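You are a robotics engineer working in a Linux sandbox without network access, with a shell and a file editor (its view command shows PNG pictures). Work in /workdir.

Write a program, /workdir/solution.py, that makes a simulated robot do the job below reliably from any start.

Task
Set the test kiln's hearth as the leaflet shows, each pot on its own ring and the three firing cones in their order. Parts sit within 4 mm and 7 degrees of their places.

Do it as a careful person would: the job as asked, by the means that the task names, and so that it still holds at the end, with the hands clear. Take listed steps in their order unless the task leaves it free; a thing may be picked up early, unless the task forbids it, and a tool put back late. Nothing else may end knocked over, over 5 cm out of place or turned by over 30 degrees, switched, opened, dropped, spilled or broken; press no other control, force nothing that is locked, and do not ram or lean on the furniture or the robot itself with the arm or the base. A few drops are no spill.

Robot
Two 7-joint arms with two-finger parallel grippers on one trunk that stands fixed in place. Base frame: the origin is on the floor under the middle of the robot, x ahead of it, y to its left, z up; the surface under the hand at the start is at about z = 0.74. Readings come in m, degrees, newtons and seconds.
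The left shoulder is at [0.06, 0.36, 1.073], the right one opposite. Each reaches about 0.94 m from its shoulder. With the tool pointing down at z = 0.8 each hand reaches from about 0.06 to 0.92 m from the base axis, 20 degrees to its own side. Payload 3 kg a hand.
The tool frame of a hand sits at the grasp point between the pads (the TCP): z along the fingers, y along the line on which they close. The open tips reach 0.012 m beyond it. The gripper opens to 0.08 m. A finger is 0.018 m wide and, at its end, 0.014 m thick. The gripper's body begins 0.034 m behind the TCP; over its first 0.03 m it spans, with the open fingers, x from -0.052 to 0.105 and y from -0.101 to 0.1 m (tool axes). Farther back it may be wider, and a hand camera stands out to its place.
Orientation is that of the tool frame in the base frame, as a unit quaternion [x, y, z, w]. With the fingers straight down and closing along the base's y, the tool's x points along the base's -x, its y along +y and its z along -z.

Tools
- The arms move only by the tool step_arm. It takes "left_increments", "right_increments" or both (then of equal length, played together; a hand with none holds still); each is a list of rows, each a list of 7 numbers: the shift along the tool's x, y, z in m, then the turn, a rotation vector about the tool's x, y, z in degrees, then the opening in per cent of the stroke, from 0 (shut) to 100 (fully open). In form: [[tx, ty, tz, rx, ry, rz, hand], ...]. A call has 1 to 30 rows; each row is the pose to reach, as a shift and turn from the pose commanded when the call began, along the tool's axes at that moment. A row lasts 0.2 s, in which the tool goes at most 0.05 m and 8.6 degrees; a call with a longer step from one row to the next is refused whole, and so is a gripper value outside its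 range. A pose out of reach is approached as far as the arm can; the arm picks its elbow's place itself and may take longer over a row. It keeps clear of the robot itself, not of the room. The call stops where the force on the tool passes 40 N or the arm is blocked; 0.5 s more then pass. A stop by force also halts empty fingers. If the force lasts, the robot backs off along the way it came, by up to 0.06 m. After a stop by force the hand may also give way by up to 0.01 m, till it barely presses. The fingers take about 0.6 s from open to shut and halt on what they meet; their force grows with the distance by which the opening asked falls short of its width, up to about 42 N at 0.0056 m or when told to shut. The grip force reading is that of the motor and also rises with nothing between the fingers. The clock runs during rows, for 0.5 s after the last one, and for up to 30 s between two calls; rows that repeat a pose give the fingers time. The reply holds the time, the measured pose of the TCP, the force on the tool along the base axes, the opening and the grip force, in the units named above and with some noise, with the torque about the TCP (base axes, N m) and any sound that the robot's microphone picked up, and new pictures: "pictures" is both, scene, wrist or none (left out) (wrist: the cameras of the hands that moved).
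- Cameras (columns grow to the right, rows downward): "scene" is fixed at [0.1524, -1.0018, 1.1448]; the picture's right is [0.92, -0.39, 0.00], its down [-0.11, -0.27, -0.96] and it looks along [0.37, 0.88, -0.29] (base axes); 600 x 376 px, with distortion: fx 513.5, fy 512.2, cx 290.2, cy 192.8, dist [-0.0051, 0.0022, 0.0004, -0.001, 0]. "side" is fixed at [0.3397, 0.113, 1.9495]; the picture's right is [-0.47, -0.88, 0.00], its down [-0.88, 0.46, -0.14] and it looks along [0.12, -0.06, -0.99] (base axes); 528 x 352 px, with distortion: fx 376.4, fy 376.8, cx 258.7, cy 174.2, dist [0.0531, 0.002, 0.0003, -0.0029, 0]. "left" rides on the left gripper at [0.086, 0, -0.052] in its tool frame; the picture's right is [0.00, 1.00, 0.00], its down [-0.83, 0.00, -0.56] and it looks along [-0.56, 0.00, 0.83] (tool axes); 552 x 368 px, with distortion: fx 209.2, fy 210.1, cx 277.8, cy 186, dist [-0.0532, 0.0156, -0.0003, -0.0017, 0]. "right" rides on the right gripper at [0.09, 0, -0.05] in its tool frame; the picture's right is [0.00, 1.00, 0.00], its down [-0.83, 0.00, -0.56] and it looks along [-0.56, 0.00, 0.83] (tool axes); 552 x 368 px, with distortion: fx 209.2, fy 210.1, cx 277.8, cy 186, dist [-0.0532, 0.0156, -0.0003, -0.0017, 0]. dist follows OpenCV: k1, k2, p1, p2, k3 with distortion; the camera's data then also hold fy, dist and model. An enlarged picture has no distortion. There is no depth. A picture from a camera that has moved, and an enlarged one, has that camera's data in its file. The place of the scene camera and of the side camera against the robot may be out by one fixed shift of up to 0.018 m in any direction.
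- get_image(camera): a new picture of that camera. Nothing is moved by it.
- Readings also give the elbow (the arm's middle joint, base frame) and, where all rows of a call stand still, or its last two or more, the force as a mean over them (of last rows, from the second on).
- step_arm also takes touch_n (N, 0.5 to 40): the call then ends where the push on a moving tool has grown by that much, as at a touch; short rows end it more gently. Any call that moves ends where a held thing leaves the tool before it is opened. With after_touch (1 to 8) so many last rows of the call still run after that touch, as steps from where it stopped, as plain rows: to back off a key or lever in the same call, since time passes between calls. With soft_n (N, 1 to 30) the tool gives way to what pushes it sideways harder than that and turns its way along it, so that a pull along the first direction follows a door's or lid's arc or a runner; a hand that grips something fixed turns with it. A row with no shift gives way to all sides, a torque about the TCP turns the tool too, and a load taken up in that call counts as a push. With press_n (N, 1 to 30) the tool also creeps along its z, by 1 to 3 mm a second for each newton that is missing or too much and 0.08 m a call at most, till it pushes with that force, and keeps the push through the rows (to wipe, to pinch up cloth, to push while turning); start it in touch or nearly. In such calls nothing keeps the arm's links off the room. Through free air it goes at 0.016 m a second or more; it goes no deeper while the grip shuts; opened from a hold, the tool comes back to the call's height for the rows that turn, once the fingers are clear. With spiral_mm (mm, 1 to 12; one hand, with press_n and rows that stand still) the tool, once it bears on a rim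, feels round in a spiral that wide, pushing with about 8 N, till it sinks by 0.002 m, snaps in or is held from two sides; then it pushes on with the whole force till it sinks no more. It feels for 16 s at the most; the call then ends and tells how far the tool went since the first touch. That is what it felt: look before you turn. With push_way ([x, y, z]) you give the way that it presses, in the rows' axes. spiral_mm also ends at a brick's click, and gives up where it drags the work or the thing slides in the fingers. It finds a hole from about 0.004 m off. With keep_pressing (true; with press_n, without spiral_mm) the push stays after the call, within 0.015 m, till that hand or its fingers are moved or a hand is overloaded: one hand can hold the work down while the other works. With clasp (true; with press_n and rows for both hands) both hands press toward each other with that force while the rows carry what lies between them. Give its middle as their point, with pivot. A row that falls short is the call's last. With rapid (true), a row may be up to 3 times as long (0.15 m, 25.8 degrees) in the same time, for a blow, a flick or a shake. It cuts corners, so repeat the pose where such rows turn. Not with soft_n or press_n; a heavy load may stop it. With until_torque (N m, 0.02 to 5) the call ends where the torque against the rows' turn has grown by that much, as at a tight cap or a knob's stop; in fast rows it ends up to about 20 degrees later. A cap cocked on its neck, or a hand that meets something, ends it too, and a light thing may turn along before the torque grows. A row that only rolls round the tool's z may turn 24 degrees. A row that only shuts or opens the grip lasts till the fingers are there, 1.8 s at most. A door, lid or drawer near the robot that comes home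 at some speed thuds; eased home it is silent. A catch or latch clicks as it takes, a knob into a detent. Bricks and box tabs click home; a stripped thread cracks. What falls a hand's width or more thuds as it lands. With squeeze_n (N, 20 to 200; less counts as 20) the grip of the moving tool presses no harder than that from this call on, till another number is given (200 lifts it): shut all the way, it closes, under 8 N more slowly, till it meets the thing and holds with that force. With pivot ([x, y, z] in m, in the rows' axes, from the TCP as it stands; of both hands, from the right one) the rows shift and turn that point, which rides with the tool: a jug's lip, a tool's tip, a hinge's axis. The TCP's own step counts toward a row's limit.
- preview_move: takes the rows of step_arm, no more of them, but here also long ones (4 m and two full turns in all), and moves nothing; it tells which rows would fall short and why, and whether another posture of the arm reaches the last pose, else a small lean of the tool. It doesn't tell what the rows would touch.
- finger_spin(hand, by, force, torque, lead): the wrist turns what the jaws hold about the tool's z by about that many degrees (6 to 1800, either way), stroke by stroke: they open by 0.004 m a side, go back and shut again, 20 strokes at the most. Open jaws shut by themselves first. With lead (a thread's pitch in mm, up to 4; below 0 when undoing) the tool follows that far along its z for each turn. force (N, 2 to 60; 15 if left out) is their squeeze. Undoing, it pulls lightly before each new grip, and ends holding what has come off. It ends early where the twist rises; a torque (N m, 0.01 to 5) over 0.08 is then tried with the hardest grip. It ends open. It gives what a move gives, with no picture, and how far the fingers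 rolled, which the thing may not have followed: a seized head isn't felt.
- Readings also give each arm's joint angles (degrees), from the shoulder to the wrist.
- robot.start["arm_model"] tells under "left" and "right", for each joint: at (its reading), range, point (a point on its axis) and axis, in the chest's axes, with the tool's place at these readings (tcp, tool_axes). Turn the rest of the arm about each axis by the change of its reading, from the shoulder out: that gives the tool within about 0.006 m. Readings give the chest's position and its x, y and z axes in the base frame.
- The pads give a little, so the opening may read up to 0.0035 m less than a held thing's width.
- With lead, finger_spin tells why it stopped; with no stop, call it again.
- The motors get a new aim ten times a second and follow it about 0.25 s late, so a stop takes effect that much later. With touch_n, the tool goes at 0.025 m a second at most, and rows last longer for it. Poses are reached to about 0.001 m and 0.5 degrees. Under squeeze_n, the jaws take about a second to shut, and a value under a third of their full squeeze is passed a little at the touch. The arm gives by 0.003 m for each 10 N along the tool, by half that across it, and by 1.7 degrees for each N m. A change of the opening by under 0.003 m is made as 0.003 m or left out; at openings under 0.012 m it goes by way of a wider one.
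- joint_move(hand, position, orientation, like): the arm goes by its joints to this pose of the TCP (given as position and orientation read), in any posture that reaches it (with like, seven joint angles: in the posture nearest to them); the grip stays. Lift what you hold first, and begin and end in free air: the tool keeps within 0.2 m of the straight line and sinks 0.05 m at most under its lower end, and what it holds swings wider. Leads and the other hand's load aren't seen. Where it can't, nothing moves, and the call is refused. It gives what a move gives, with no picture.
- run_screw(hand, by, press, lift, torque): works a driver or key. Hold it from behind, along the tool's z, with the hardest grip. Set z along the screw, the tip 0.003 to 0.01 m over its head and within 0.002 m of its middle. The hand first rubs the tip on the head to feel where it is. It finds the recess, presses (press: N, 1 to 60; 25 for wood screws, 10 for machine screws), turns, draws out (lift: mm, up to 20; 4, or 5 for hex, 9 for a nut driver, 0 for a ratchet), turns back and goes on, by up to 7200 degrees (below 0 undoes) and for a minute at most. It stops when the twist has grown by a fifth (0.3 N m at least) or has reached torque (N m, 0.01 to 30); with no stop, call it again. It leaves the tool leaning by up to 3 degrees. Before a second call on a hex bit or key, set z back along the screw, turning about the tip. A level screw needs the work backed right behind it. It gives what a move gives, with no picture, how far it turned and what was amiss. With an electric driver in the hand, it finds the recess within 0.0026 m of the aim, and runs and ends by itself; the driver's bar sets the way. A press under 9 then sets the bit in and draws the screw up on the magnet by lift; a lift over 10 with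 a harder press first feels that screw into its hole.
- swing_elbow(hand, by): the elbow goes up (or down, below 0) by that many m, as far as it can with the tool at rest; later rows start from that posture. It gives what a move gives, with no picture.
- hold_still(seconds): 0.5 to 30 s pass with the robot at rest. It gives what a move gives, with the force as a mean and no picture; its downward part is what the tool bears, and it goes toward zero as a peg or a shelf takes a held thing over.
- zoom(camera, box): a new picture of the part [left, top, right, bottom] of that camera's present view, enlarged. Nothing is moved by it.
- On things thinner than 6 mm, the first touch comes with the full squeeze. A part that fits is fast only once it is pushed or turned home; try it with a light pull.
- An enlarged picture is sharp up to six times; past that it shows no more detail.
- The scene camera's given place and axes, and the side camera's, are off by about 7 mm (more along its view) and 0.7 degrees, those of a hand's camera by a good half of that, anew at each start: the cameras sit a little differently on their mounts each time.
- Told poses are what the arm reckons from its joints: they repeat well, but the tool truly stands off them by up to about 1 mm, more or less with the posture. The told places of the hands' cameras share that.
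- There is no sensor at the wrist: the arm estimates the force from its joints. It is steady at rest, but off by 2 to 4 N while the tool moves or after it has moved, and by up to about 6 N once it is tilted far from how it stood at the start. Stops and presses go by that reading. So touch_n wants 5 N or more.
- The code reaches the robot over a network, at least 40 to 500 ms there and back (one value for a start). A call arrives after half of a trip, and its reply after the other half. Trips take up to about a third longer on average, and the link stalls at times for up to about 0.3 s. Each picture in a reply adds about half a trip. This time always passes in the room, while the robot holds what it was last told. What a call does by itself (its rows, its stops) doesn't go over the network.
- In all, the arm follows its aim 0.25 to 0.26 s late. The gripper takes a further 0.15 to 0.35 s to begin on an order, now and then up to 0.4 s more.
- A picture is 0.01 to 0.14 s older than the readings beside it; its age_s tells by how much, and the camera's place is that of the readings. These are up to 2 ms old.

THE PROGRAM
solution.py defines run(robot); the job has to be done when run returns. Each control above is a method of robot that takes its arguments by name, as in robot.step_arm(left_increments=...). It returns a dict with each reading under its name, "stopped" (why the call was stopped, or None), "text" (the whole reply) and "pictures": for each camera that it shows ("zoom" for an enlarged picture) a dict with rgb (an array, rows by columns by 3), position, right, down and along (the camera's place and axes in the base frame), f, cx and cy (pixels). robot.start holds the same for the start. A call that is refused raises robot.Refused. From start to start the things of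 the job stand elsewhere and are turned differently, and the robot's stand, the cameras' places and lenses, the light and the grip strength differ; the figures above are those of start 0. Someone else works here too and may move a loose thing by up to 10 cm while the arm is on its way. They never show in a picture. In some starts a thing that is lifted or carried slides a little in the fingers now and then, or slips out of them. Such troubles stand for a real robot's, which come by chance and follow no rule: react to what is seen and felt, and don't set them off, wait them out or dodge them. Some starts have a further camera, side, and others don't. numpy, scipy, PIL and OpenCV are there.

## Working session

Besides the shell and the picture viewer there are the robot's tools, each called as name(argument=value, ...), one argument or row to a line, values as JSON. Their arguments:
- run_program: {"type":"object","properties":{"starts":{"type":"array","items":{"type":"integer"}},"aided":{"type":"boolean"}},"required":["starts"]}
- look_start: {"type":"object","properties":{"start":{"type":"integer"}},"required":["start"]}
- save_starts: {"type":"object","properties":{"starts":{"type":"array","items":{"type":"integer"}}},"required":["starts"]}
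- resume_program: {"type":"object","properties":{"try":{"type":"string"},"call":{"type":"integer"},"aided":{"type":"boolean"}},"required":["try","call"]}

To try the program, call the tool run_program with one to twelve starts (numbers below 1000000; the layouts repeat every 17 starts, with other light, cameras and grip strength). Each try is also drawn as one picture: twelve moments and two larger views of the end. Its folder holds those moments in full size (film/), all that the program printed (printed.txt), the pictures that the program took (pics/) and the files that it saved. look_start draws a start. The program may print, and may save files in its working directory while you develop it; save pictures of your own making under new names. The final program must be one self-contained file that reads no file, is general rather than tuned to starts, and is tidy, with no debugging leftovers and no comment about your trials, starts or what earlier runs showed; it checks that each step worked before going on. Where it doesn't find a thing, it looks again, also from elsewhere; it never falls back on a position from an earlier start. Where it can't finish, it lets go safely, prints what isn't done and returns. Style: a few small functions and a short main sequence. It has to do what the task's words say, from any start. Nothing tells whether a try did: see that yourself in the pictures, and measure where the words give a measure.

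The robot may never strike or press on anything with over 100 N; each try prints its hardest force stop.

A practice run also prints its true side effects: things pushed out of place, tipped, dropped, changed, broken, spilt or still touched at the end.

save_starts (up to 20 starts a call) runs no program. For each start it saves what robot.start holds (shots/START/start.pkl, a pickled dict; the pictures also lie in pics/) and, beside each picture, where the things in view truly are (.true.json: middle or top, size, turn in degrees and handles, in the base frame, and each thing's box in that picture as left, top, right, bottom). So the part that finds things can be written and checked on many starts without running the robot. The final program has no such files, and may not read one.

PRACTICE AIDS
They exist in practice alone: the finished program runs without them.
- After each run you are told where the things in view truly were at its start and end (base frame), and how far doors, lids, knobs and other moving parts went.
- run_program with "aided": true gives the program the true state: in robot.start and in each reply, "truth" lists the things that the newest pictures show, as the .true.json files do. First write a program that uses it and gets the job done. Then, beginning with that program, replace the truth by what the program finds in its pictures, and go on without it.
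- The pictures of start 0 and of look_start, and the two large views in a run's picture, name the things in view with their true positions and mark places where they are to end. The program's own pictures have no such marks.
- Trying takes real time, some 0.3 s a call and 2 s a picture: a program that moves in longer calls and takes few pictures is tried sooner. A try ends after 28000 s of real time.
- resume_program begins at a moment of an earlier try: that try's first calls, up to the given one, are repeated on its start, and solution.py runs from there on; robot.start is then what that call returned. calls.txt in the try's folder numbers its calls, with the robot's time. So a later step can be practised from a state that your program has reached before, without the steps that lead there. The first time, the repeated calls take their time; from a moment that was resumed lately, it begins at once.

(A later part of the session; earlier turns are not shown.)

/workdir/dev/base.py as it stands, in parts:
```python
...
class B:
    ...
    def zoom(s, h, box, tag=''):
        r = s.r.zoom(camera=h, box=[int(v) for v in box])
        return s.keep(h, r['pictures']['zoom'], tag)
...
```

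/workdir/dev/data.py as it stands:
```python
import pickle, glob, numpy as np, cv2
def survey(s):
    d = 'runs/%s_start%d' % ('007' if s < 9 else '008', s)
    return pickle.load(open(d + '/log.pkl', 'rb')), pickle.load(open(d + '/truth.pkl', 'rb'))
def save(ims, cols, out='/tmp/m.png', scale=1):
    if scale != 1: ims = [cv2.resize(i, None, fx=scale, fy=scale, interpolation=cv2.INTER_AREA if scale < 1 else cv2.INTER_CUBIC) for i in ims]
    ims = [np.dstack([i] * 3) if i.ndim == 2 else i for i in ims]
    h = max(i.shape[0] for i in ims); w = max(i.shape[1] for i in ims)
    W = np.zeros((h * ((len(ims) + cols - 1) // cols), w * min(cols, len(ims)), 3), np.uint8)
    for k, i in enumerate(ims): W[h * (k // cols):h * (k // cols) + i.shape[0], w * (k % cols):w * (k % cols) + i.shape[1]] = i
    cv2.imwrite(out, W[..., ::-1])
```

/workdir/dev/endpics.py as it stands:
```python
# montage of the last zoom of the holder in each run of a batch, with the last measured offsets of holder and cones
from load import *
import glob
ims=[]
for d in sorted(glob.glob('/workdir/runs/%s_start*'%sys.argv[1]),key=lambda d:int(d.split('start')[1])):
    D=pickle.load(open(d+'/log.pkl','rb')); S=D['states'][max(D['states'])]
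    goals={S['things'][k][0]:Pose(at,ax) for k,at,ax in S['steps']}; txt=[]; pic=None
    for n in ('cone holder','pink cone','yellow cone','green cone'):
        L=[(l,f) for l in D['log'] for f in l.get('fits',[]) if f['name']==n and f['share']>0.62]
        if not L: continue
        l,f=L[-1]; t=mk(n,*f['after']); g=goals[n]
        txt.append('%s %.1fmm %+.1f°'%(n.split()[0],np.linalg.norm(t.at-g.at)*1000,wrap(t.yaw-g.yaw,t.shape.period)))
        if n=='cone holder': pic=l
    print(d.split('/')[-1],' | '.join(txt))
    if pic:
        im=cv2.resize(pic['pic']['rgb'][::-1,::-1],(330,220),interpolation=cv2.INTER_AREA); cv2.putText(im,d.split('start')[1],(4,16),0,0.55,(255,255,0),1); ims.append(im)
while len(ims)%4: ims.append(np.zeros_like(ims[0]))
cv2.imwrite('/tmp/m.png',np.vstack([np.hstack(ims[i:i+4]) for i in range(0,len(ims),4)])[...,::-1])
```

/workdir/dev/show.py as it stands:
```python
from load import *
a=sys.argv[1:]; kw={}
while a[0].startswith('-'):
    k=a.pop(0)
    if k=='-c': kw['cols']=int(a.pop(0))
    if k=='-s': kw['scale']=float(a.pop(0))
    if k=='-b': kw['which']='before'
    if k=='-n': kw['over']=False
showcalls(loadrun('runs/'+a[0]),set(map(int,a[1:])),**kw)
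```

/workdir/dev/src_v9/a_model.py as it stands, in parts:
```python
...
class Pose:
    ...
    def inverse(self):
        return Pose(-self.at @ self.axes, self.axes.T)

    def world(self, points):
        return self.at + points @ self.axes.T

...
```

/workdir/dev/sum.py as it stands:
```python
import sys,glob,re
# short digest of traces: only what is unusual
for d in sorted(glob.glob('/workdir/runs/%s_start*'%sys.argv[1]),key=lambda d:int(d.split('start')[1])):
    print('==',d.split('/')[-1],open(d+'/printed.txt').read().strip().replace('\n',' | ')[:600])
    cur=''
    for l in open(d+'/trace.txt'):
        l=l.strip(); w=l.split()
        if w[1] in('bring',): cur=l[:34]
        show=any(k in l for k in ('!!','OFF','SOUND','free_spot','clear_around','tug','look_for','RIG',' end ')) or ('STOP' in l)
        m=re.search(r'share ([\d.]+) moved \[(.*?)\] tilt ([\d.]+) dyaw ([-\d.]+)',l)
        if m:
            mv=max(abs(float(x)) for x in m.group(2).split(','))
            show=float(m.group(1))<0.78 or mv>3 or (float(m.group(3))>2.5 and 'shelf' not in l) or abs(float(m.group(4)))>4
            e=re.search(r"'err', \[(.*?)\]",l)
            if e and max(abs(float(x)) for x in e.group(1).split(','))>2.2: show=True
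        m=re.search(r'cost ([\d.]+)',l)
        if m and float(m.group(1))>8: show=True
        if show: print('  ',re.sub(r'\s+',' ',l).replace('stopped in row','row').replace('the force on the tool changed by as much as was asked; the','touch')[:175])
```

```bash
cd /workdir; python3 dev/sum.py 047 | grep -v "STOP row.*touch" | cut -c1-200 | head -120; cd dev; python3 endpics.py 047
```

```text
== 047_start800 
   48 free_spots short prop
   48 -> free_spots [0.725 0.19 0.74 ] tilt 0
   61 fit short prop held share 1.00 moved [0.3, 0.8, 3.4] tilt 0.6 dyaw -0.0 z 0.7707
   66 free_spots jar
   66 -> free_spots [ 0.594 -0.49 0.74 ] tilt 0
   80 fit jar held share 0.92 moved [0.4, 0.1, 3.7] tilt 0.4 dyaw -0.0 z 0.7715
   85 free_spots lid
   85 !! NoWay no way was found to take the lid to its place
   99 fit tall prop held share 1.00 moved [-0.7, 0.3, 3.7] tilt 0.3 dyaw -0.0 z 0.8059
   117 fit tall prop held share 0.98 moved [-0.1, -0.1, 3.3] tilt 0.1 dyaw 0.0 z 0.8057
   136 fit tall prop held share 0.99 moved [-0.2, 0.3, 3.4] tilt 0.4 dyaw 0.0 z 0.8068
   156 fit black bottle held share 1.00 moved [-0.1, 0.6, 3.4] tilt 0.6 dyaw 0.2 z 0.7942
   177 fit green bottle held share 0.97 moved [0.4, -0.4, 3.4] tilt 0.3 dyaw 0.4 z 0.7946
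   199 fit blue bottle held share 1.00 moved [-0.3, 0.9, 3.6] tilt 2.1 dyaw 0.2 z 0.7942
   214 free_spots lid
   214 !! NoWay no way was found to take the lid to its place
   263 fit short prop held share 0.98 moved [-0.4, 0.5, 3.6] tilt 0.4 dyaw -0.0 z 0.9016
   283 fit short prop held share 1.00 moved [-0.3, 0.4, 3.7] tilt 0.5 dyaw -0.0 z 0.9021
   302 fit short prop held share 1.00 moved [-0.5, 0.1, 3.7] tilt 0.5 dyaw 0.0 z 0.9018
   322 fit red cup held share 0.93 moved [-1.0, -0.1, 3.9] tilt 0.5 dyaw 0.0 z 0.8906
   343 fit white cup held share 0.91 moved [-0.2, -0.1, 3.6] tilt 0.4 dyaw 0.0 z 0.8904
   363 fit yellow cup held share 0.99 moved [-0.7, 0.3, 3.7] tilt 0.3 dyaw -0.0 z 0.8910
   376 free_spots lid
   376 !! NoWay no way was found to take the lid to its place
   446 fit jar held share 0.95 moved [-0.0, -0.3, 3.4] tilt 0.2 dyaw 0.0 z 0.9586
   487 fit pink cone held share 1.00 moved [-0.6, 0.0, 3.1] tilt 0.4 dyaw 0.3 z 0.9762
   510 fit yellow cone held share 1.00 moved [-0.5, -0.2, 3.9] tilt 0.6 dyaw -0.7 z 0.9761
   532 fit green cone held share 1.00 moved [-0.9, -0.3, 3.4] tilt 1.4 dyaw -0.3 z 0.9767
   543 fit lid share 0.75 moved [0.5, 1.0, 0.0] tilt 0.0 dyaw 0.0 z 0.9750
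   547 end elbow y 0.5139 hearth [0.584506 0.0504415 0.7400119] cpu 68 real 903
== 047_start801 the red cup is not where it was
   48 free_spots short prop
   48 -> free_spots [0.555 0.393 0.74 ] tilt 0
   61 fit short prop held share 0.97 moved [-0.5, -0.6, 3.2] tilt 0.3 dyaw -0.0 z 0.7704
   66 free_spots lid
   66 -> free_spots [ 0.563 -0.588 0.74 ] tilt 0
   101 fit tall prop held share 0.98 moved [0.1, 0.2, 3.7] tilt 0.8 dyaw 0.1 z 0.8075
   119 fit tall prop held share 0.99 moved [1.0, -0.6, 3.3] tilt 0.9 dyaw -0.0 z 0.8068
   138 fit tall prop held share 0.99 moved [0.7, 0.3, 3.6] tilt 0.6 dyaw -0.0 z 0.8066
   231 fit three-ring shelf held share 1.00 moved [0.6, 3.1, -1.7] tilt 3.8 dyaw 0.5 z 0.9114
   260 fit short prop held share 1.00 moved [-0.1, -1.4, 3.6] tilt 1.5 dyaw -0.2 z 0.9019
   299 fit short prop held share 1.00 moved [-0.0, -0.5, 3.4] tilt 0.1 dyaw 0.0 z 0.9016
   310 fit red cup share 0.15 moved [-1.9, 2.2, 0.0] tilt 0.0 dyaw 0.0 z 0.7400
   311 fit red cup share 0.21 moved [-0.9, 4.4, 0.0] tilt 0.0 dyaw 0.0 z 0.7400
   311 !! Lost the red cup is not where it was
   311 look_for red cup
   321 -> look_for red cup middle [ 0.437 -0.246 0.763] tilt 0
   335 fit red cup held share 0.95 moved [1.0, -1.0, 3.2] tilt 0.6 dyaw -0.0 z 0.8904
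   355 fit white cup held share 0.95 moved [0.1, -0.6, 3.1] tilt 0.8 dyaw -0.0 z 0.8906
   564 end elbow y 0.4771 hearth [ 0.635183 -0.04965459 0.74000711] cpu 85 real 963
== 047_start802 
   59 fit tall prop held share 1.00 moved [0.1, 1.5, 4.6] tilt 0.4 dyaw -0.0 z 0.8068
   77 fit tall prop held share 1.00 moved [-0.8, 0.2, 4.7] tilt 1.0 dyaw -0.0 z 0.8067
   96 fit tall prop held share 0.96 moved [0.6, 1.8, 4.6] tilt 0.7 dyaw -0.0 z 0.8060
   136 fit green bottle held share 0.96 moved [0.9, 0.2, 3.3] tilt 1.5 dyaw -1.0 z 0.7941
   156 fit blue bottle held share 0.99 moved [2.3, -1.9, 1.6] tilt 2.8 dyaw -0.3 z 0.7951
   156 fit blue bottle held share 0.99 moved [2.3, -1.9, 4.6] tilt 2.8 dyaw -0.3 z 0.7951
   191 fit three-ring shelf held share 0.98 moved [0.9, 5.8, -0.6] tilt 3.8 dyaw 0.4 z 0.9125
   221 fit short prop held share 1.00 moved [1.0, 1.6, 4.8] tilt 1.2 dyaw 0.2 z 0.9035
   241 fit short prop held share 1.00 moved [0.5, 1.2, 3.9] tilt 0.1 dyaw 0.0 z 0.9016
   260 fit short prop held share 1.00 moved [-0.0, 1.4, 4.1] tilt 0.9 dyaw -0.0 z 0.9022
   279 fit red cup held share 0.98 moved [1.5, -0.3, 4.0] tilt 0.6 dyaw 0.0 z 0.8914
   299 fit white cup held share 0.95 moved [1.0, 0.1, 4.4] tilt 0.5 dyaw 0.0 z 0.8918
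   319 fit yellow cup held share 0.99 moved [0.6, 0.4, 3.6] tilt 0.3 dyaw -0.0 z 0.8907
   381 fit cone holder held share 1.00 moved [1.0, -1.5, 3.5] tilt 0.2 dyaw 0.1 z 0.9589
   401 fit jar held share 0.79 moved [-1.0, -0.8, 3.7] tilt 0.5 dyaw -0.1 z 0.9591
   465 fit yellow cone held share 1.00 moved [1.1, 1.4, 3.7] tilt 0.8 dyaw -0.1 z 0.9770
   488 fit green cone held share 0.96 moved [0.9, 2.3, 1.2] tilt 2.6 dyaw 0.2 z 0.9773
   488 fit green cone held share 1.00 moved [0.9, 1.8, 3.5] tilt 0.9 dyaw -0.3 z 0.9766
   500 fit pink cone share 1.00 moved [0.5, 0.2, 0.0] tilt 0.0 dyaw -4.1 z 0.9490
   503 end elbow y 0.509 hearth [0.73538941 0.09987781 0.73999824] cpu 67 real 905
== 047_start803 the short prop slipped from the fingers
   60 fit tall prop held share 1.00 moved [-0.2, -0.5, 3.8] tilt 0.0 dyaw -0.0 z 0.8075
   79 fit tall prop held share 0.99 moved [-0.1, 0.4, 3.5] tilt 0.3 dyaw -0.0 z 0.8069
   98 fit tall prop held share 0.98 moved [0.2, 0.4, 3.5] tilt 0.8 dyaw -0.0 z 0.8061
   117 fit black bottle held share 1.00 moved [0.5, -1.2, 3.8] tilt 0.3 dyaw -3.5 z 0.7950
   137 fit green bottle held share 0.97 moved [-0.1, -0.0, 3.9] tilt 0.3 dyaw -3.1 z 0.7951
   157 fit blue bottle held share 1.00 moved [1.1, 0.4, 3.8] tilt 1.9 dyaw 0.0 z 0.7955
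   217 STOP row 5 (left hand): the held thing left the tool; the commanded pose is now the [0.5554, 0.1339, 0.8669] [-0.7, 2.0, -0.9] 0.0
   217 look_for short prop
   228 -> look_for short prop middle [0.557 0.133 0.779] tilt 0
   244 fit short prop held share 1.00 moved [-1.1, 1.3, 3.8] tilt 2.0 dyaw -0.1 z 0.9020
   264 fit short prop held share 1.00 moved [-0.3, -0.2, 3.6] tilt 0.4 dyaw -0.0 z 0.9019
   283 fit short prop held share 0.99 moved [-1.0, 0.0, 3.4] tilt 0.2 dyaw 0.0 z 0.9016
   303 fit red cup held share 1.00 moved [0.5, -0.8, 4.1] tilt 1.1 dyaw -0.0 z 0.8909
   323 fit white cup held share 0.96 moved [0.1, -0.1, 4.3] tilt 0.4 dyaw 0.0 z 0.8914
   343 fit yellow cup held share 0.99 moved [0.7, -0.1, 3.8] tilt 0.7 dyaw 0.0 z 0.8911
   405 fit cone holder held share 0.98 moved [0.7, -0.4, 3.1] tilt 0.1 dyaw 0.1 z 0.9584
   424 fit jar held share 0.89 moved [0.8, -0.7, 3.7] tilt 0.1 dyaw 0.0 z 0.9583
   465 fit pink cone held share 1.00 moved [2.5, -0.8, 3.4] tilt 0.6 dyaw 0.2 z 0.9762
   477 take right cost 10.8 tips 27 pick [ -8. -14. -30.] place 90.0
   492 fit yellow cone held share 1.00 moved [0.6, -1.2, 3.6] tilt 0.2 dyaw 0.3 z 0.9763
   515 fit green cone held share 1.00 moved [-0.0, -2.1, 3.1] tilt 0.7 dyaw 0.4 z 0.9767
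   530 end elbow y 0.481 hearth [ 6.35732927e-01 -6.32770098e-04 7.40011125e-01] cpu 77 real 950
== 047_start804 
   48 free_spots jar
   48 -> free_spots [ 0.604 -0.47 0.74 ] tilt 0
   60 fit jar held share 0.99 moved [0.9, -1.0, 3.1] tilt 0.2 dyaw -0.0 z 0.7698
   80 fit tall prop held share 0.99 moved [-0.2, -0.5, 3.6] tilt 0.3 dyaw 0.0 z 0.8065
   116 fit tall prop held share 0.90 moved [-0.4, 0.0, 3.1] tilt 0.4 dyaw -0.0 z 0.8058
   155 fit green bottle held share 0.99 moved [0.2, -0.5, 3.6] tilt 0.6 dyaw -0.1 z 0.7939
   175 fit blue bottle held share 1.00 moved [-0.7, -0.3, 0.5] tilt 2.6 dyaw 0.5 z 0.7941
   175 fit blue bottle held share 1.00 moved [-0.7, -0.3, 3.5] tilt 2.6 dyaw 0.5 z 0.7940
   204 OFF left [-0.3, -1.0, -0.9] 1.6 at [0.741 0.255 0.862] stretch 0.668 [-25.6, 61.9, 29.9, 72.8, 36.6, 79.8, -35.2]
   210 fit three-ring shelf held share 1.00 moved [-2.1, 6.0, -0.2] tilt 3.8 dyaw 1.9 z 0.9125
   240 fit short prop held share 1.00 moved [-0.1, -0.8, 4.3] tilt 1.0 dyaw 0.1 z 0.9022
   259 fit short prop held share 1.00 moved [-0.3, -0.1, 3.8] tilt 1.1 dyaw -0.0 z 0.9022
   278 fit short prop held share 0.97 moved [-1.3, -1.0, 3.2] tilt 0.3 dyaw -0.0 z 0.9018
   297 fit red cup held share 1.00 moved [0.5, -0.3, 3.4] tilt 0.7 dyaw -0.0 z 0.8903
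   299 SOUND {'heard': 'thud'}
   317 fit white cup held share 0.97 moved [0.4, -0.2, 3.4] tilt 0.9 dyaw 0.0 z 0.8907
   337 fit yellow cup held share 0.96 moved [0.3, -0.4, 3.5] tilt 0.5 dyaw 0.0 z 0.8904
   348 fit short prop share 0.20 moved [5.6, 5.1, 0.0] tilt 0.0 dyaw 0.0 z 0.8760
   354 fit short prop share 0.26 moved [5.6, -4.9, 0.0] tilt 0.0 dyaw 0.0 z 0.8760
   354 look_for short prop
   364 -> look_for short prop middle [ 0.503 -0.017 0.755] tilt 90
   367 free_spots short prop
   367 -> free_spots [0.528 0.252 0.755] tilt 88
   368 take right cost 17.5 tips 6 pick [-31. -25. 129.] place -180.0
047_start800 cone 0.8mm -0.1° | pink 0.7mm -2.8° | yellow 1.0mm +2.9° | green 0.9mm -0.1°
047_start801 cone 0.4mm +0.0° | pink 0.5mm +1.5° | yellow 0.6mm -0.0° | green 0.3mm -2.5°
047_start802 cone 0.2mm +0.1° | pink 0.2mm -1.4° | yellow 0.9mm +0.7° | green 0.4mm +0.9°
047_start803 cone 0.8mm -0.2° | pink 1.1mm -1.5° | yellow 0.5mm +1.1° | green 1.8mm +0.2°
047_start804 cone 0.7mm +0.4° | pink 0.8mm +0.6° | yellow 0.9mm -0.1° | green 1.3mm +0.0°
047_start805 cone 0.4mm +0.0° | pink 0.5mm +0.5° | yellow 0.7mm +2.2° | green 1.0mm +2.6°
047_start806 cone 0.1mm -0.1° | pink 0.4mm -3.8° | yellow 0.5mm +1.0° | green 0.2mm +0.5°
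047_start807 cone 0.6mm +0.0° | pink 0.4mm +0.6° | yellow 0.8mm +0.6° | green 1.4mm -0.0°
047_start808 cone 0.3mm +0.3° | pink 1.0mm +0.4° | yellow 1.0mm +0.8° | green 0.9mm -0.4°
047_start809 cone 0.7mm -0.1° | pink 1.2mm +0.5° | yellow 1.2mm -0.0° | green 0.7mm +0.8°
047_start7018 cone 1.0mm +0.1° | pink 1.0mm +0.7° | yellow 0.8mm +0.2° | green 1.7mm -0.8°
047_start7023 cone 0.7mm +0.1° | pink 1.2mm +0.0° | yellow 1.2mm -0.4° | green 1.2mm -1.4°
```

View /tmp/m.png

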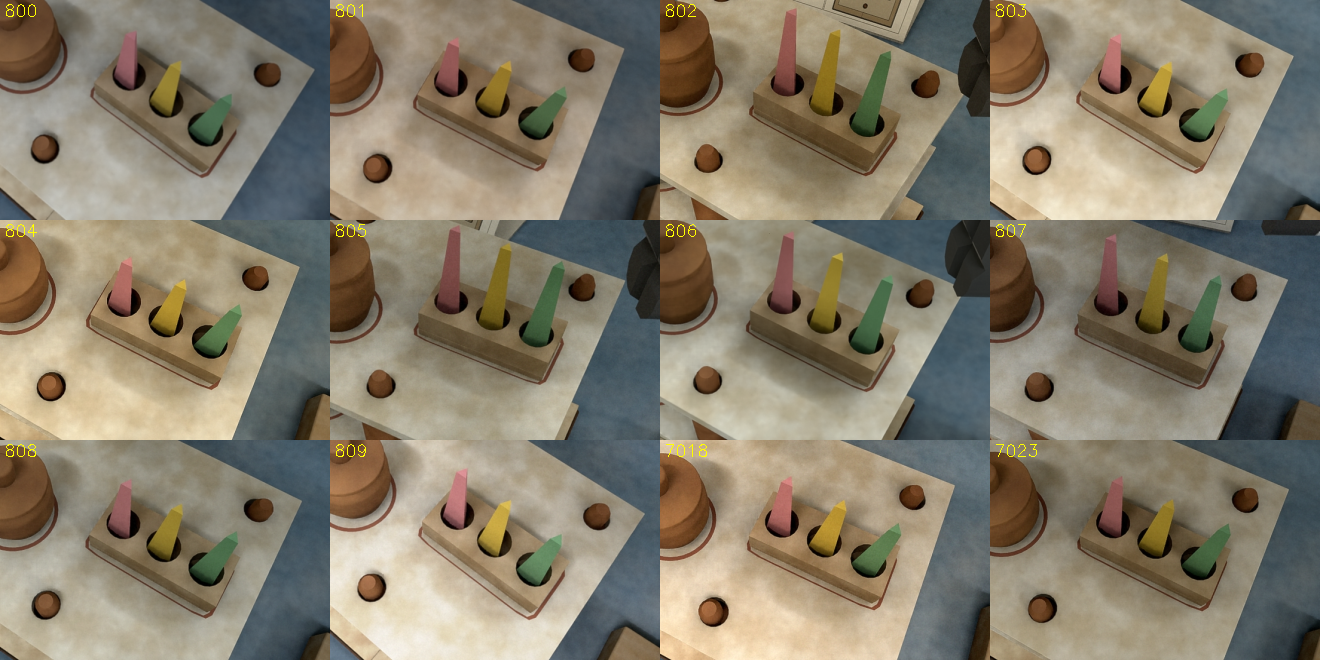

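```bash
cd /workdir; awk '$1>=225 && $1<=400' runs/047_start804/trace.txt | cut -c1-170 | grep -v "settle" | head -90; awk '$1>=286 && $1<=303' runs/047_start804/joints.txt
```

```text
228 take right cost 3.5 tips 38 pick [  8. -14.  30.] place 45.0
232   fit short prop  share 1.00 moved [0.4, 0.4, 0.0] tilt 0.0 dyaw 0.0 z 0.7400 
235   shut 0.0297 36.3 [-0.3, 1.3, 4.5]
240   fit short prop held share 1.00 moved [-0.1, -0.8, 1.3] tilt 1.0 dyaw 0.1 z 0.9022 
240   fit short prop held share 1.00 moved [-0.1, -0.8, 4.3] tilt 1.0 dyaw 0.1 z 0.9022 
245   fit short prop  share 1.00 moved [-0.3, 0.4, 0.0] tilt 0.0 dyaw 0.0 z 0.8760 
245 bring short prop [0.465 0.085 0.74 ] -> [60.0, 78.0, 136.0]
247 take left cost 0.3 tips 38 pick [  0.  -0. -75.] place -75.0
251   fit short prop  share 1.00 moved [0.5, 0.0, 0.0] tilt 0.0 dyaw 0.0 z 0.7400 
254   shut 0.0297 36.3 [0.0, 0.8, 0.7]
259   fit short prop held share 1.00 moved [-0.3, -0.1, 0.8] tilt 1.1 dyaw -0.0 z 0.9022 
259   fit short prop held share 1.00 moved [-0.3, -0.1, 3.8] tilt 1.1 dyaw -0.0 z 0.9022 
264   fit short prop  share 1.00 moved [0.0, 0.5, 0.0] tilt 0.0 dyaw 0.0 z 0.8760 
264 bring short prop [0.536 0.352 0.74 ] -> [-60.0, 0.0, 136.0]
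266 take left cost 0.2 tips 38 pick [  0.  -0. -45.] place -90.0
270   fit short prop  share 1.00 moved [0.4, -0.1, 0.0] tilt 0.0 dyaw 0.0 z 0.7400 
273   shut 0.0301 35.9 [1.7, 1.8, 1.6]
278   fit short prop held share 0.97 moved [-1.3, -1.0, 0.2] tilt 0.3 dyaw -0.0 z 0.9018 
278   fit short prop held share 0.97 moved [-1.3, -1.0, 3.2] tilt 0.3 dyaw -0.0 z 0.9018 
283   fit short prop  share 1.00 moved [0.0, -0.3, 0.0] tilt 0.0 dyaw 0.0 z 0.8760 
283 bring red cup [ 0.544 -0.215  0.74 ] -> [46.0, -0.0, 136.0]
285 take right cost 5.3 tips 28 pick [ 0. -0. 45.] place 60.0
289   fit red cup  share 1.00 moved [-0.4, -0.4, 0.0] tilt 0.0 dyaw 0.0 z 0.7400 
292   shut 0.0479 36.3 [0.2, -0.7, 2.4]
297   fit red cup held share 1.00 moved [0.5, -0.3, 0.4] tilt 0.7 dyaw -0.0 z 0.8903 
297   fit red cup held share 1.00 moved [0.5, -0.3, 3.4] tilt 0.7 dyaw -0.0 z 0.8903 
299    SOUND {'heard': 'thud'}
302   fit red cup  share 0.98 moved [-0.0, 0.4, 0.0] tilt 0.0 dyaw 0.0 z 0.8760 
302 bring white cup [ 0.462 -0.233  0.74 ] -> [-44.0, 64.0, 136.0]
305 take right cost 1.2 tips 28 pick [ 0. -0. 45.] place 45.0
309   fit white cup  share 1.00 moved [-0.5, -0.2, 0.0] tilt 0.0 dyaw 0.0 z 0.7400 
312   shut 0.049 36.4 [-0.5, 0.8, 2.5]
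317   fit white cup held share 0.97 moved [0.4, -0.2, 0.4] tilt 0.9 dyaw 0.0 z 0.8907 
317   fit white cup held share 0.97 moved [0.4, -0.2, 3.4] tilt 0.9 dyaw 0.0 z 0.8907 
322   fit white cup  share 0.97 moved [0.5, 0.3, 0.0] tilt 0.0 dyaw 0.0 z 0.8760 
322 bring yellow cup [ 0.542 -0.302  0.74 ] -> [-44.0, -64.0, 136.0]
325 take right cost 1.2 tips 28 pick [ 0. -0. 30.] place 150.0
329   fit yellow cup  share 0.99 moved [-0.4, -0.2, 0.0] tilt 0.0 dyaw 0.0 z 0.7400 
332   shut 0.049 35.8 [-1.5, 0.0, 1.7]
337   fit yellow cup held share 0.96 moved [0.3, -0.4, 0.5] tilt 0.5 dyaw 0.0 z 0.8904 
337   fit yellow cup held share 0.96 moved [0.3, -0.4, 3.5] tilt 0.5 dyaw 0.0 z 0.8904 
342   fit yellow cup  share 0.99 moved [-0.2, -0.4, 0.0] tilt 0.0 dyaw 0.0 z 0.8760 
342 inspect 
346   fit short prop  share 1.00 moved [-0.1, -0.4, 0.0] tilt 0.0 dyaw 0.0 z 0.8760 
347   fit short prop  share 1.00 moved [-0.6, 0.1, 0.0] tilt 0.0 dyaw 0.0 z 0.8760 
348   fit short prop  share 0.20 moved [5.6, 5.1, 0.0] tilt 0.0 dyaw 0.0 z 0.8760 
349   fit red cup  share 0.99 moved [-0.5, 0.5, 0.0] tilt 0.0 dyaw 0.0 z 0.8760 
350   fit white cup  share 0.93 moved [-0.0, 0.3, 0.0] tilt 0.0 dyaw 0.0 z 0.8760 
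351   fit yellow cup  share 1.00 moved [-0.7, 0.7, 0.0] tilt 0.0 dyaw 0.0 z 0.8760 
354   fit short prop  share 0.26 moved [5.6, -4.9, 0.0] tilt 0.0 dyaw 0.0 z 0.8760 
354 look_for short prop
364   -> look_for short prop middle [ 0.503 -0.017  0.755] tilt 90
364 bring short prop [0.478 0.014 0.755] -> [-60.0, 0.0, 136.0]
367 free_spots short prop
367   -> free_spots [0.528 0.252 0.755] tilt 88
368 take right cost 17.5 tips 6 pick [-31. -25. 129.] place -180.0
373   fit short prop  share 0.92 moved [0.3, -0.1, 0.0] tilt 90.0 dyaw 0.0 z 0.7550 
376   shut 0.029 36.2 [-2.0, 1.2, 2.4]
383    STOP stopped in row 7 (right hand): the force on the tool changed by as much as was asked; the  [0.5253, 0.2669, 0.7589] [-0.7, 2.5, 1.5] 0.029
385 look_for short prop
397   -> look_for short prop middle [0.521 0.288 0.755] tilt 90
399 free_spots short prop
399   -> free_spots [0.539 0.27  0.74 ] tilt 0
400 take left cost 3.4 tips 37 pick [-16.  -4. -77.] place -120.0
286 right [0.543, -0.2147, 0.8999] [0, 9, 17, 136, -5, 36, -25] [0.187, -0.337, 1.3729] [-1.1, 0.2, 0.2] 0.0658
288 right [0.5461, -0.2145, 0.8198] [1, 21, 14, 135, -11, 25, -21] [0.2461, -0.336, 1.341] [-1.2, -0.1, 2.3] 0.0658
290 right [0.5441, -0.2156, 0.8018] [3, 23, 12, 136, -12, 22, -19] [0.257, -0.3329, 1.332] [-0.7, 0.3, 2.2] 0.0658
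291 right [0.5447, -0.2144, 0.7811] [4, 26, 11, 134, -14, 21, -18] [0.2709, -0.3302, 1.32] [0.2, -0.7, 2.3] 0.0658
292 right [0.5448, -0.2145, 0.7812] [4, 26, 11, 134, -14, 21, -18] [0.2711, -0.3299, 1.321] [0.2, -0.7, 2.4] 0.0479
294 right [0.5446, -0.2154, 0.9638] [-1, 2, 17, 134, -1, 45, -28] [0.1471, -0.336, 1.3871] [-0.8, 0.9, -1.3] 0.0479
295 right [0.681, -0.0498, 0.9641] [11, 33, 20, 89, -12, 60, -26] [0.288, -0.2887, 1.2948] [-2.0, -0.5, 0.2] 0.0479
296 right [0.6821, -0.0503, 0.9311] [11, 36, 19, 90, -13, 56, -26] [0.2969, -0.287, 1.2852] [0.1, 1.6, 0.2] 0.0479
298 right [0.681, -0.0495, 0.9197] [12, 36, 18, 91, -14, 55, -25] [0.299, -0.2839, 1.2819] [-0.1, 1.1, 2.6] 0.0479
299 right [0.6807, -0.0496, 0.9171] [12, 36, 18, 91, -14, 55, -25] [0.3, -0.2838, 1.2812] [-0.5, 0.4, 0.9] 0.0479
300 right [0.6807, -0.0496, 0.9172] [12, 36, 18, 91, -14, 55, -25] [0.3, -0.2838, 1.2812] [-0.5, 0.5, 1.5] 0.0598
301 right [0.6806, -0.0494, 0.9554] [11, 34, 19, 90, -13, 59, -26] [0.289, -0.2869, 1.294] [-1.1, 1.2, -1.2] 0.0598
303 right [0.6802, -0.0491, 0.9814] [11, 32, 19, 89, -12, 62, -26] [0.2828, -0.288, 1.3009] [-1.1, -0.9, -0.3] 0.0598
```

```bash
cd /workdir; python3 dev/show.py -c 3 -n 047_start804 245 264 284 296 297 303 304; ls -la /tmp/m.png
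```

```text
-rw-r--r-- 1 agent agent 808149 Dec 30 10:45 /tmp/m.png
```

View /tmp/m.png

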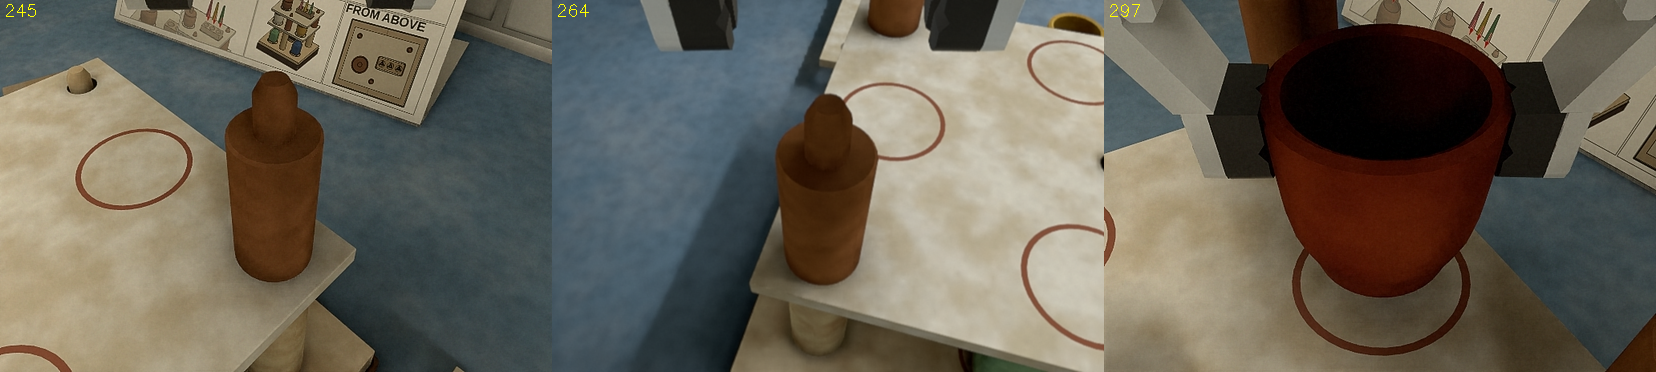

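```bash
cd /workdir; sed -n '278,306p' runs/047_start804/calls.txt | cut -c1-160; ls runs/047_start804/film runs/047_start804/pics | head -30; python3 dev/show.py -c 3 -n 047_start804 278 283 287 302 307 322 348 354 
```

```text
278 532.5 s zoom
279 534.8 s step_arm
280 538.0 s step_arm
281 539.7 s step_arm
282 542.4 s step_arm
283 542.8 s zoom
284 546.9 s step_arm
285 547.7 s preview_move
286 550.1 s step_arm
287 550.5 s get_image
288 552.7 s step_arm
289 553.1 s zoom
290 555.1 s step_arm
291 557.1 s step_arm
292 559.0 s step_arm
293 559.3 s preview_move
294 562.4 s step_arm
295 565.1 s step_arm
296 566.5 s step_arm
297 566.9 s zoom
298 569.1 s step_arm
299 570.8 s step_arm
300 572.5 s step_arm
301 574.5 s step_arm
302 574.8 s zoom
303 576.6 s step_arm
304 579.7 s step_arm
305 580.1 s preview_move
306 582.8 s step_arm
runs/047_start804/film:
00_0s.png
01_47s.png
02_86s.png
03_160s.png
04_226s.png
05_318s.png
06_396s.png
07_550s.png
08_780s.png
09_961s.png
10_1127s.png
11_1253s.png

runs/047_start804/pics:
000_left.json
000_left.png
000_right.json
000_right.png
000_scene.json
000_scene.png
000_side.json
000_side.png
006_left.json
006_left.png
008_left.json
008_left.png
011_left.json
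011_left.png
013_left.json
```

View /tmp/m.png

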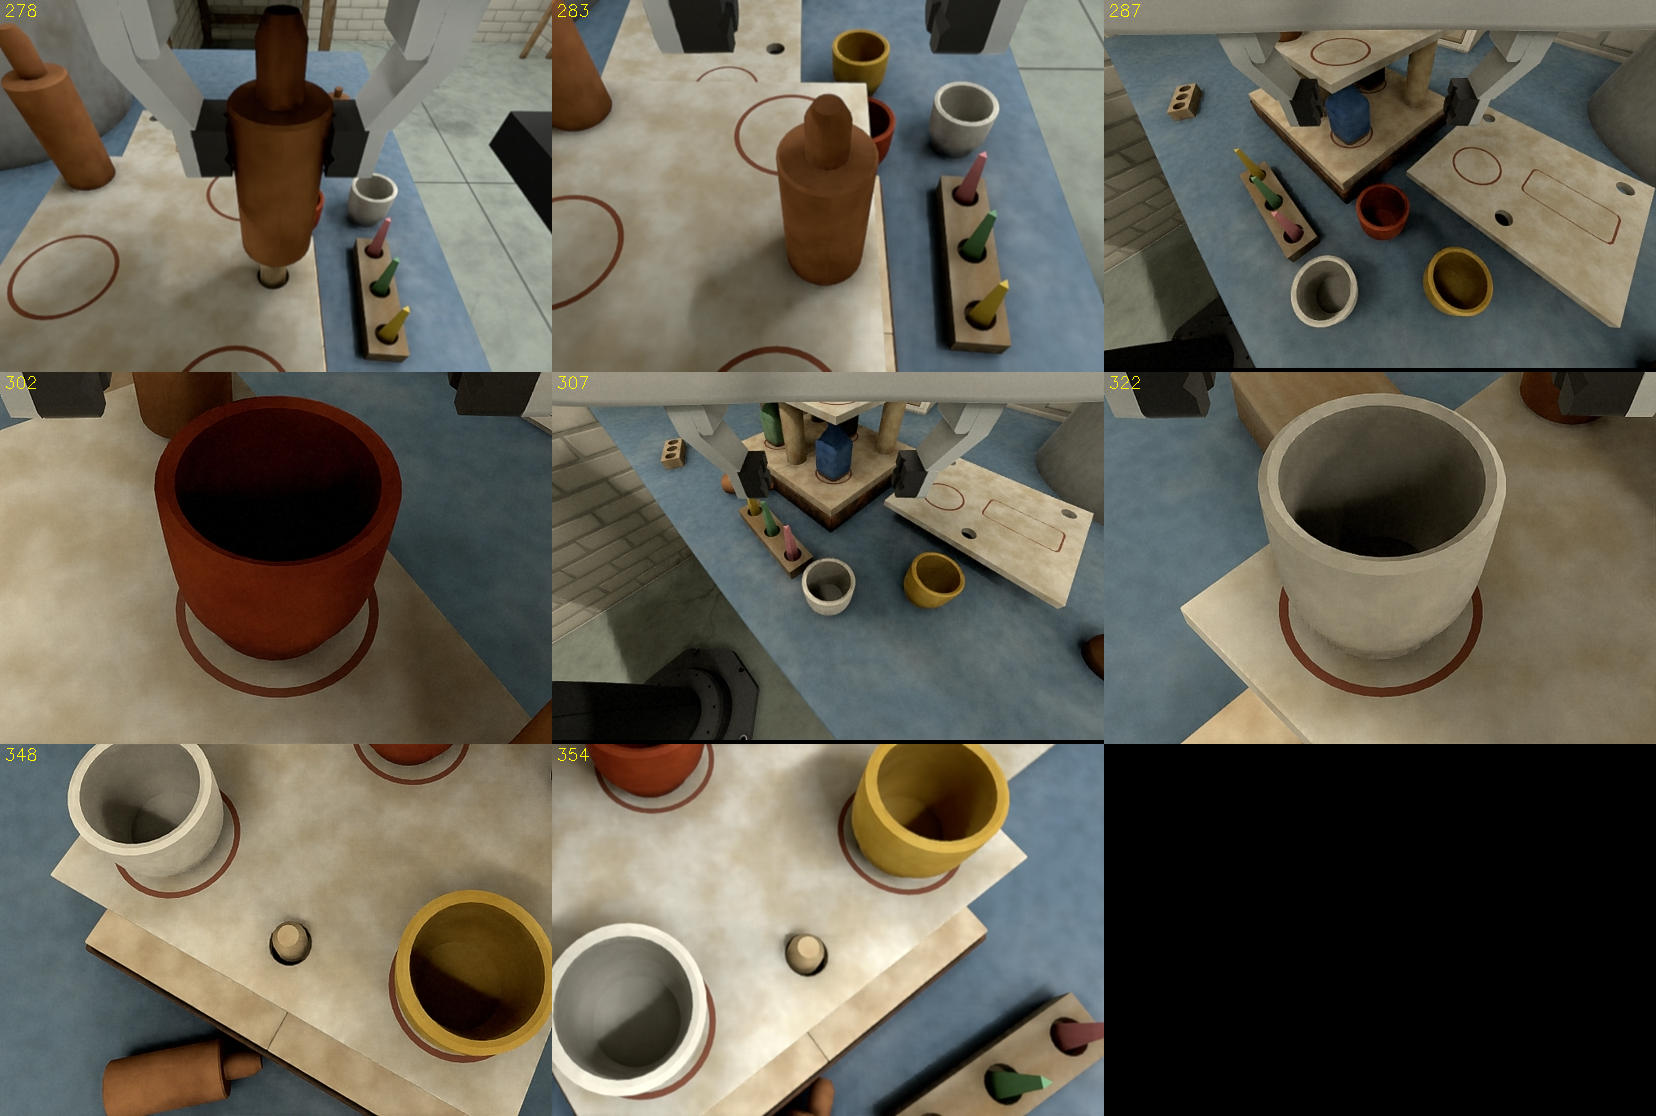

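```bash
cd /workdir; cat > /tmp/t40.py <<'E'
import sys; sys.path.insert(0,'/workdir/dev')
from load import *
D=pickle.load(open('/workdir/runs/047_start804/log.pkl','rb'))
for l in D['log']:
    if l['call'] in (297,302):
        P=Pose(*l['pose']); print(l['call'],P.at,np.round(P.axes,2).tolist())
        for p in ((0.575,-0.05),(0.695,0.028),(0.695,-0.128)): print('  ',np.round(1000*P.inverse().world(np.r_[p,0.9547])))
E
python3 /tmp/t40.py; cat runs/047_start804/pics/000_side.json | head -c 600; cat > solution.py <<'E'
import numpy as np, cv2
def run(robot):
    ims=[]
    def snap(tag):
        row=[]
        for cam in ('scene','side'):
            p=robot.start['pictures'].get(cam) or robot.get_image(camera=cam)['pictures'][cam]
            d=np.array([0.60,-0.05,0.94])-p['position']; u=p['cx']+p['f']*(d@p['right'])/(d@p['along']); v=p['cy']+p['f']*(d@p['down'])/(d@p['along'])
            z=robot.zoom(camera=cam,box=[int(u-60),int(v-40),int(u+60),int(v+40)])['pictures']['zoom']['rgb']
            row.append(cv2.resize(z,(480,320)))
        im=np.vstack(row).copy(); cv2.putText(im,tag,(4,16),0,0.5,(255,255,0),1); ims.append(im)
    snap('start')
    for k in range(3):
        r=robot.step_arm(right_increments=[[0,0,0.005,0,0,0,0]]*3)
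        print(r['right_position'],r['right_force'],r.get('heard'))
        snap(str(r['right_position']))
    cv2.imwrite('watch.png',np.hstack(ims)[...,::-1])
E
```

```text
297 [ 0.6812 -0.0503  0.9304] [[-0.5, -0.87, -0.0], [-0.87, 0.5, -0.0], [0.01, 0.0, -1.0]]
   [ 53.  92. -24.]
   [-75.  27. -25.]
   [ 60. -51. -24.]
302 [ 0.6797 -0.0494  0.9547] [[-0.5, -0.87, 0.01], [-0.87, 0.5, -0.01], [0.01, -0.01, -1.0]]
   [53. 90. -1.]
   [-75.  26.  -1.]
   [ 60. -53.   1.]
{"position": [0.5082, -0.1953, 1.8562], "right": [0.9882, -0.1529, 0.0], "down": [-0.1521, -0.983, -0.1032], "along": [0.0158, 0.102, -0.9947], "f": 289.5, "cx": 258.7, "cy": 174.2, "fy": 289.8, "dist": [0.0531, 0.002, 0.0003, -0.0029, 0], "model": "radial", "age_s": 0.054}
```

resume_program(
  try="047_start804",
  call=296,
)

```text
start 804: the program ran to its end; ended at 579 s after 19 calls; force stops 0; side effects: ks red cup is still touched; picture: runs/048_start804/film.png
truly, at the start (base frame, m): tall kiln prop middle [0.558, 0.189, 0.793], turned -163.0 degrees; tall kiln prop middle [0.405, 0.079, 0.793], turned -47.0 degrees; tall kiln prop middle [0.54, 0.114, 0.793], turned -19.0 degrees; green bud bottle middle [0.823, -0.228, 0.778], turned 79.0 degrees; black bud bottle middle [0.501, -0.415, 0.778], turned -96.0 degrees; blue bud bottle middle [0.405, 0.0, 0.778], turned -165.0 degrees; three-ring kiln shelf middle [0.717, 0.176, 0.779], turned -104.0 degrees; short kiln prop middle [0.537, 0.353, 0.779], turned 87.0 degrees; short kiln prop middle [0.48, -0.012, 0.779], turned -133.0 degrees; short kiln prop middle [0.466, 0.086, 0.779], turned 100.0 degrees; white sake cup middle [0.462, -0.232, 0.763], turned -37.0 degrees; red sake cup middle [0.545,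 -0.214, 0.763], turned -178.0 degrees; yellow sake cup middle [0.542, -0.301, 0.763], turned 9.0 degrees; top kiln shelf middle [0.677, -0.3, 0.779], turned -89.0 degrees; brown salt jar middle [0.67, -0.477, 0.759], turned -176.0 degrees; salt jar lid middle [0.463, -0.514, 0.753], turned -71.0 degrees
truly, at the end (base frame, m): tall kiln prop middle [0.575, -0.051, 0.834], turned 167.0 degrees; tall kiln prop middle [0.695, -0.128, 0.834], turned -47.0 degrees; tall kiln prop middle [0.695, 0.028, 0.833], turned -34.0 degrees; green bud bottle middle [0.592, 0.015, 0.818], turned 90.0 degrees; black bud bottle middle [0.681, -0.049, 0.818], turned -89.0 degrees; blue bud bottle middle [0.59, -0.114, 0.818], turned -90.0 degrees; three-ring kiln shelf middle [0.636, -0.05, 0.872], turned -90.0 degrees; short kiln prop middle [0.575, -0.05, 0.916], turned 43.0 degrees; short kiln prop middle [0.694, -0.128, 0.916], turned -118.0 degrees; short kiln prop middle [0.695, 0.029, 0.915], turned 99.0 degrees; white sake cup middle [0.462, -0.232, 0.763], turned -37.0 degrees; red sake cup middle [0.682, -0.05, 0.899], turned -163.0 degrees; yellow sake cup middle [0.542, -0.301, 0.763], turned 9.0 degrees; top kiln shelf middle [0.677, -0.3, 0.779], turned -89.0 degrees; brown salt jar middle [0.605, -0.468, 0.759], turned -179.0 degrees; salt jar lid middle [0.463, -0.514, 0.753], turned -71.0 degrees
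[0.6821, -0.0504, 0.9259] [-0.8, 1.4, 1.5] None
[0.6824, -0.0504, 0.9211] [-0.4, 1.7, 0.8] None
[0.6822, -0.0505, 0.9174] [-2.3, -0.8, 3.7] None
```

View /workdir/runs/048_start804/watch.png

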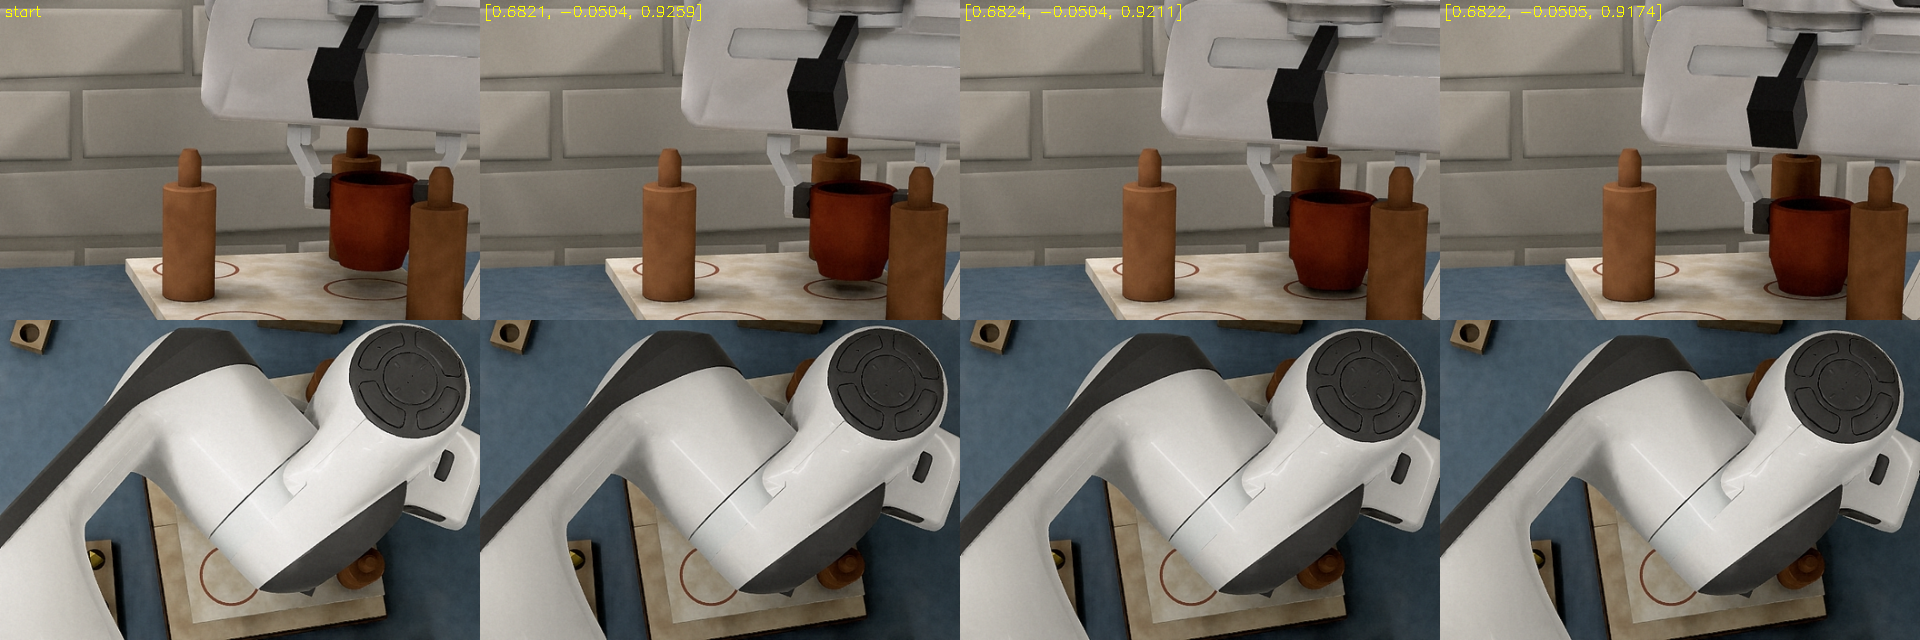

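```bash
cd /workdir; sed -i 's/\[\[0,0,0.005,0,0,0,0\]\]\*3/[[0,0,0.0008,0,0,0,0]]/' solution.py
```

```text
(no output)
```

resume_program(
  try="047_start804",
  call=298,
)

```text
start 804: the program ran to its end; ended at 581 s after 19 calls; force stops 0; side effects: ks red cup is still touched; picture: runs/049_start804/film.png
truly, at the start (base frame, m): tall kiln prop middle [0.558, 0.189, 0.793], turned -163.0 degrees; tall kiln prop middle [0.405, 0.079, 0.793], turned -47.0 degrees; tall kiln prop middle [0.54, 0.114, 0.793], turned -19.0 degrees; green bud bottle middle [0.823, -0.228, 0.778], turned 79.0 degrees; black bud bottle middle [0.501, -0.415, 0.778], turned -96.0 degrees; blue bud bottle middle [0.405, 0.0, 0.778], turned -165.0 degrees; three-ring kiln shelf middle [0.717, 0.176, 0.779], turned -104.0 degrees; short kiln prop middle [0.537, 0.353, 0.779], turned 87.0 degrees; short kiln prop middle [0.48, -0.012, 0.779], turned -133.0 degrees; short kiln prop middle [0.466, 0.086, 0.779], turned 100.0 degrees; white sake cup middle [0.462, -0.232, 0.763], turned -37.0 degrees; red sake cup middle [0.545, -0.214, 0.763], turned -178.0 degrees; yellow sake cup middle [0.542, -0.301, 0.763], turned 9.0 degrees; top kiln shelf middle [0.677, -0.3, 0.779], turned -89.0 degrees; brown salt jar middle [0.67, -0.477, 0.759], turned -176.0 degrees; salt jar lid middle [0.463, -0.514, 0.753], turned -71.0 degrees
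truly, at the end (base frame, m): tall kiln prop middle [0.575, -0.051, 0.833], turned 167.0 degrees; tall kiln prop middle [0.695, -0.128, 0.833], turned -47.0 degrees; tall kiln prop middle [0.695, 0.028, 0.833], turned -34.0 degrees; green bud bottle middle [0.592, 0.015, 0.818], turned 90.0 degrees; black bud bottle middle [0.681, -0.049, 0.818], turned -89.0 degrees; blue bud bottle middle [0.59, -0.114, 0.818], turned -90.0 degrees; three-ring kiln shelf middle [0.636, -0.05, 0.872], turned -90.0 degrees; short kiln prop middle [0.575, -0.05, 0.916], turned 43.0 degrees; short kiln prop middle [0.694, -0.128, 0.916], turned -118.0 degrees; short kiln prop middle [0.695, 0.029, 0.915], turned 99.0 degrees; white sake cup middle [0.462, -0.232, 0.763], turned -37.0 degrees; red sake cup middle [0.681, -0.049, 0.899], turned -163.0 degrees; yellow sake cup middle [0.542, -0.301, 0.763], turned 9.0 degrees; top kiln shelf middle [0.677, -0.3, 0.779], turned -89.0 degrees; brown salt jar middle [0.605, -0.468, 0.759], turned -179.0 degrees; salt jar lid middle [0.463, -0.514, 0.753], turned -71.0 degrees
[0.681, -0.0494, 0.9199] [-0.1, 1.1, 2.6] None
[0.681, -0.0496, 0.9179] [-0.4, 0.1, 0.9] None
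[0.681, -0.0495, 0.9181] [-0.1, 0.3, 1.1] None
```

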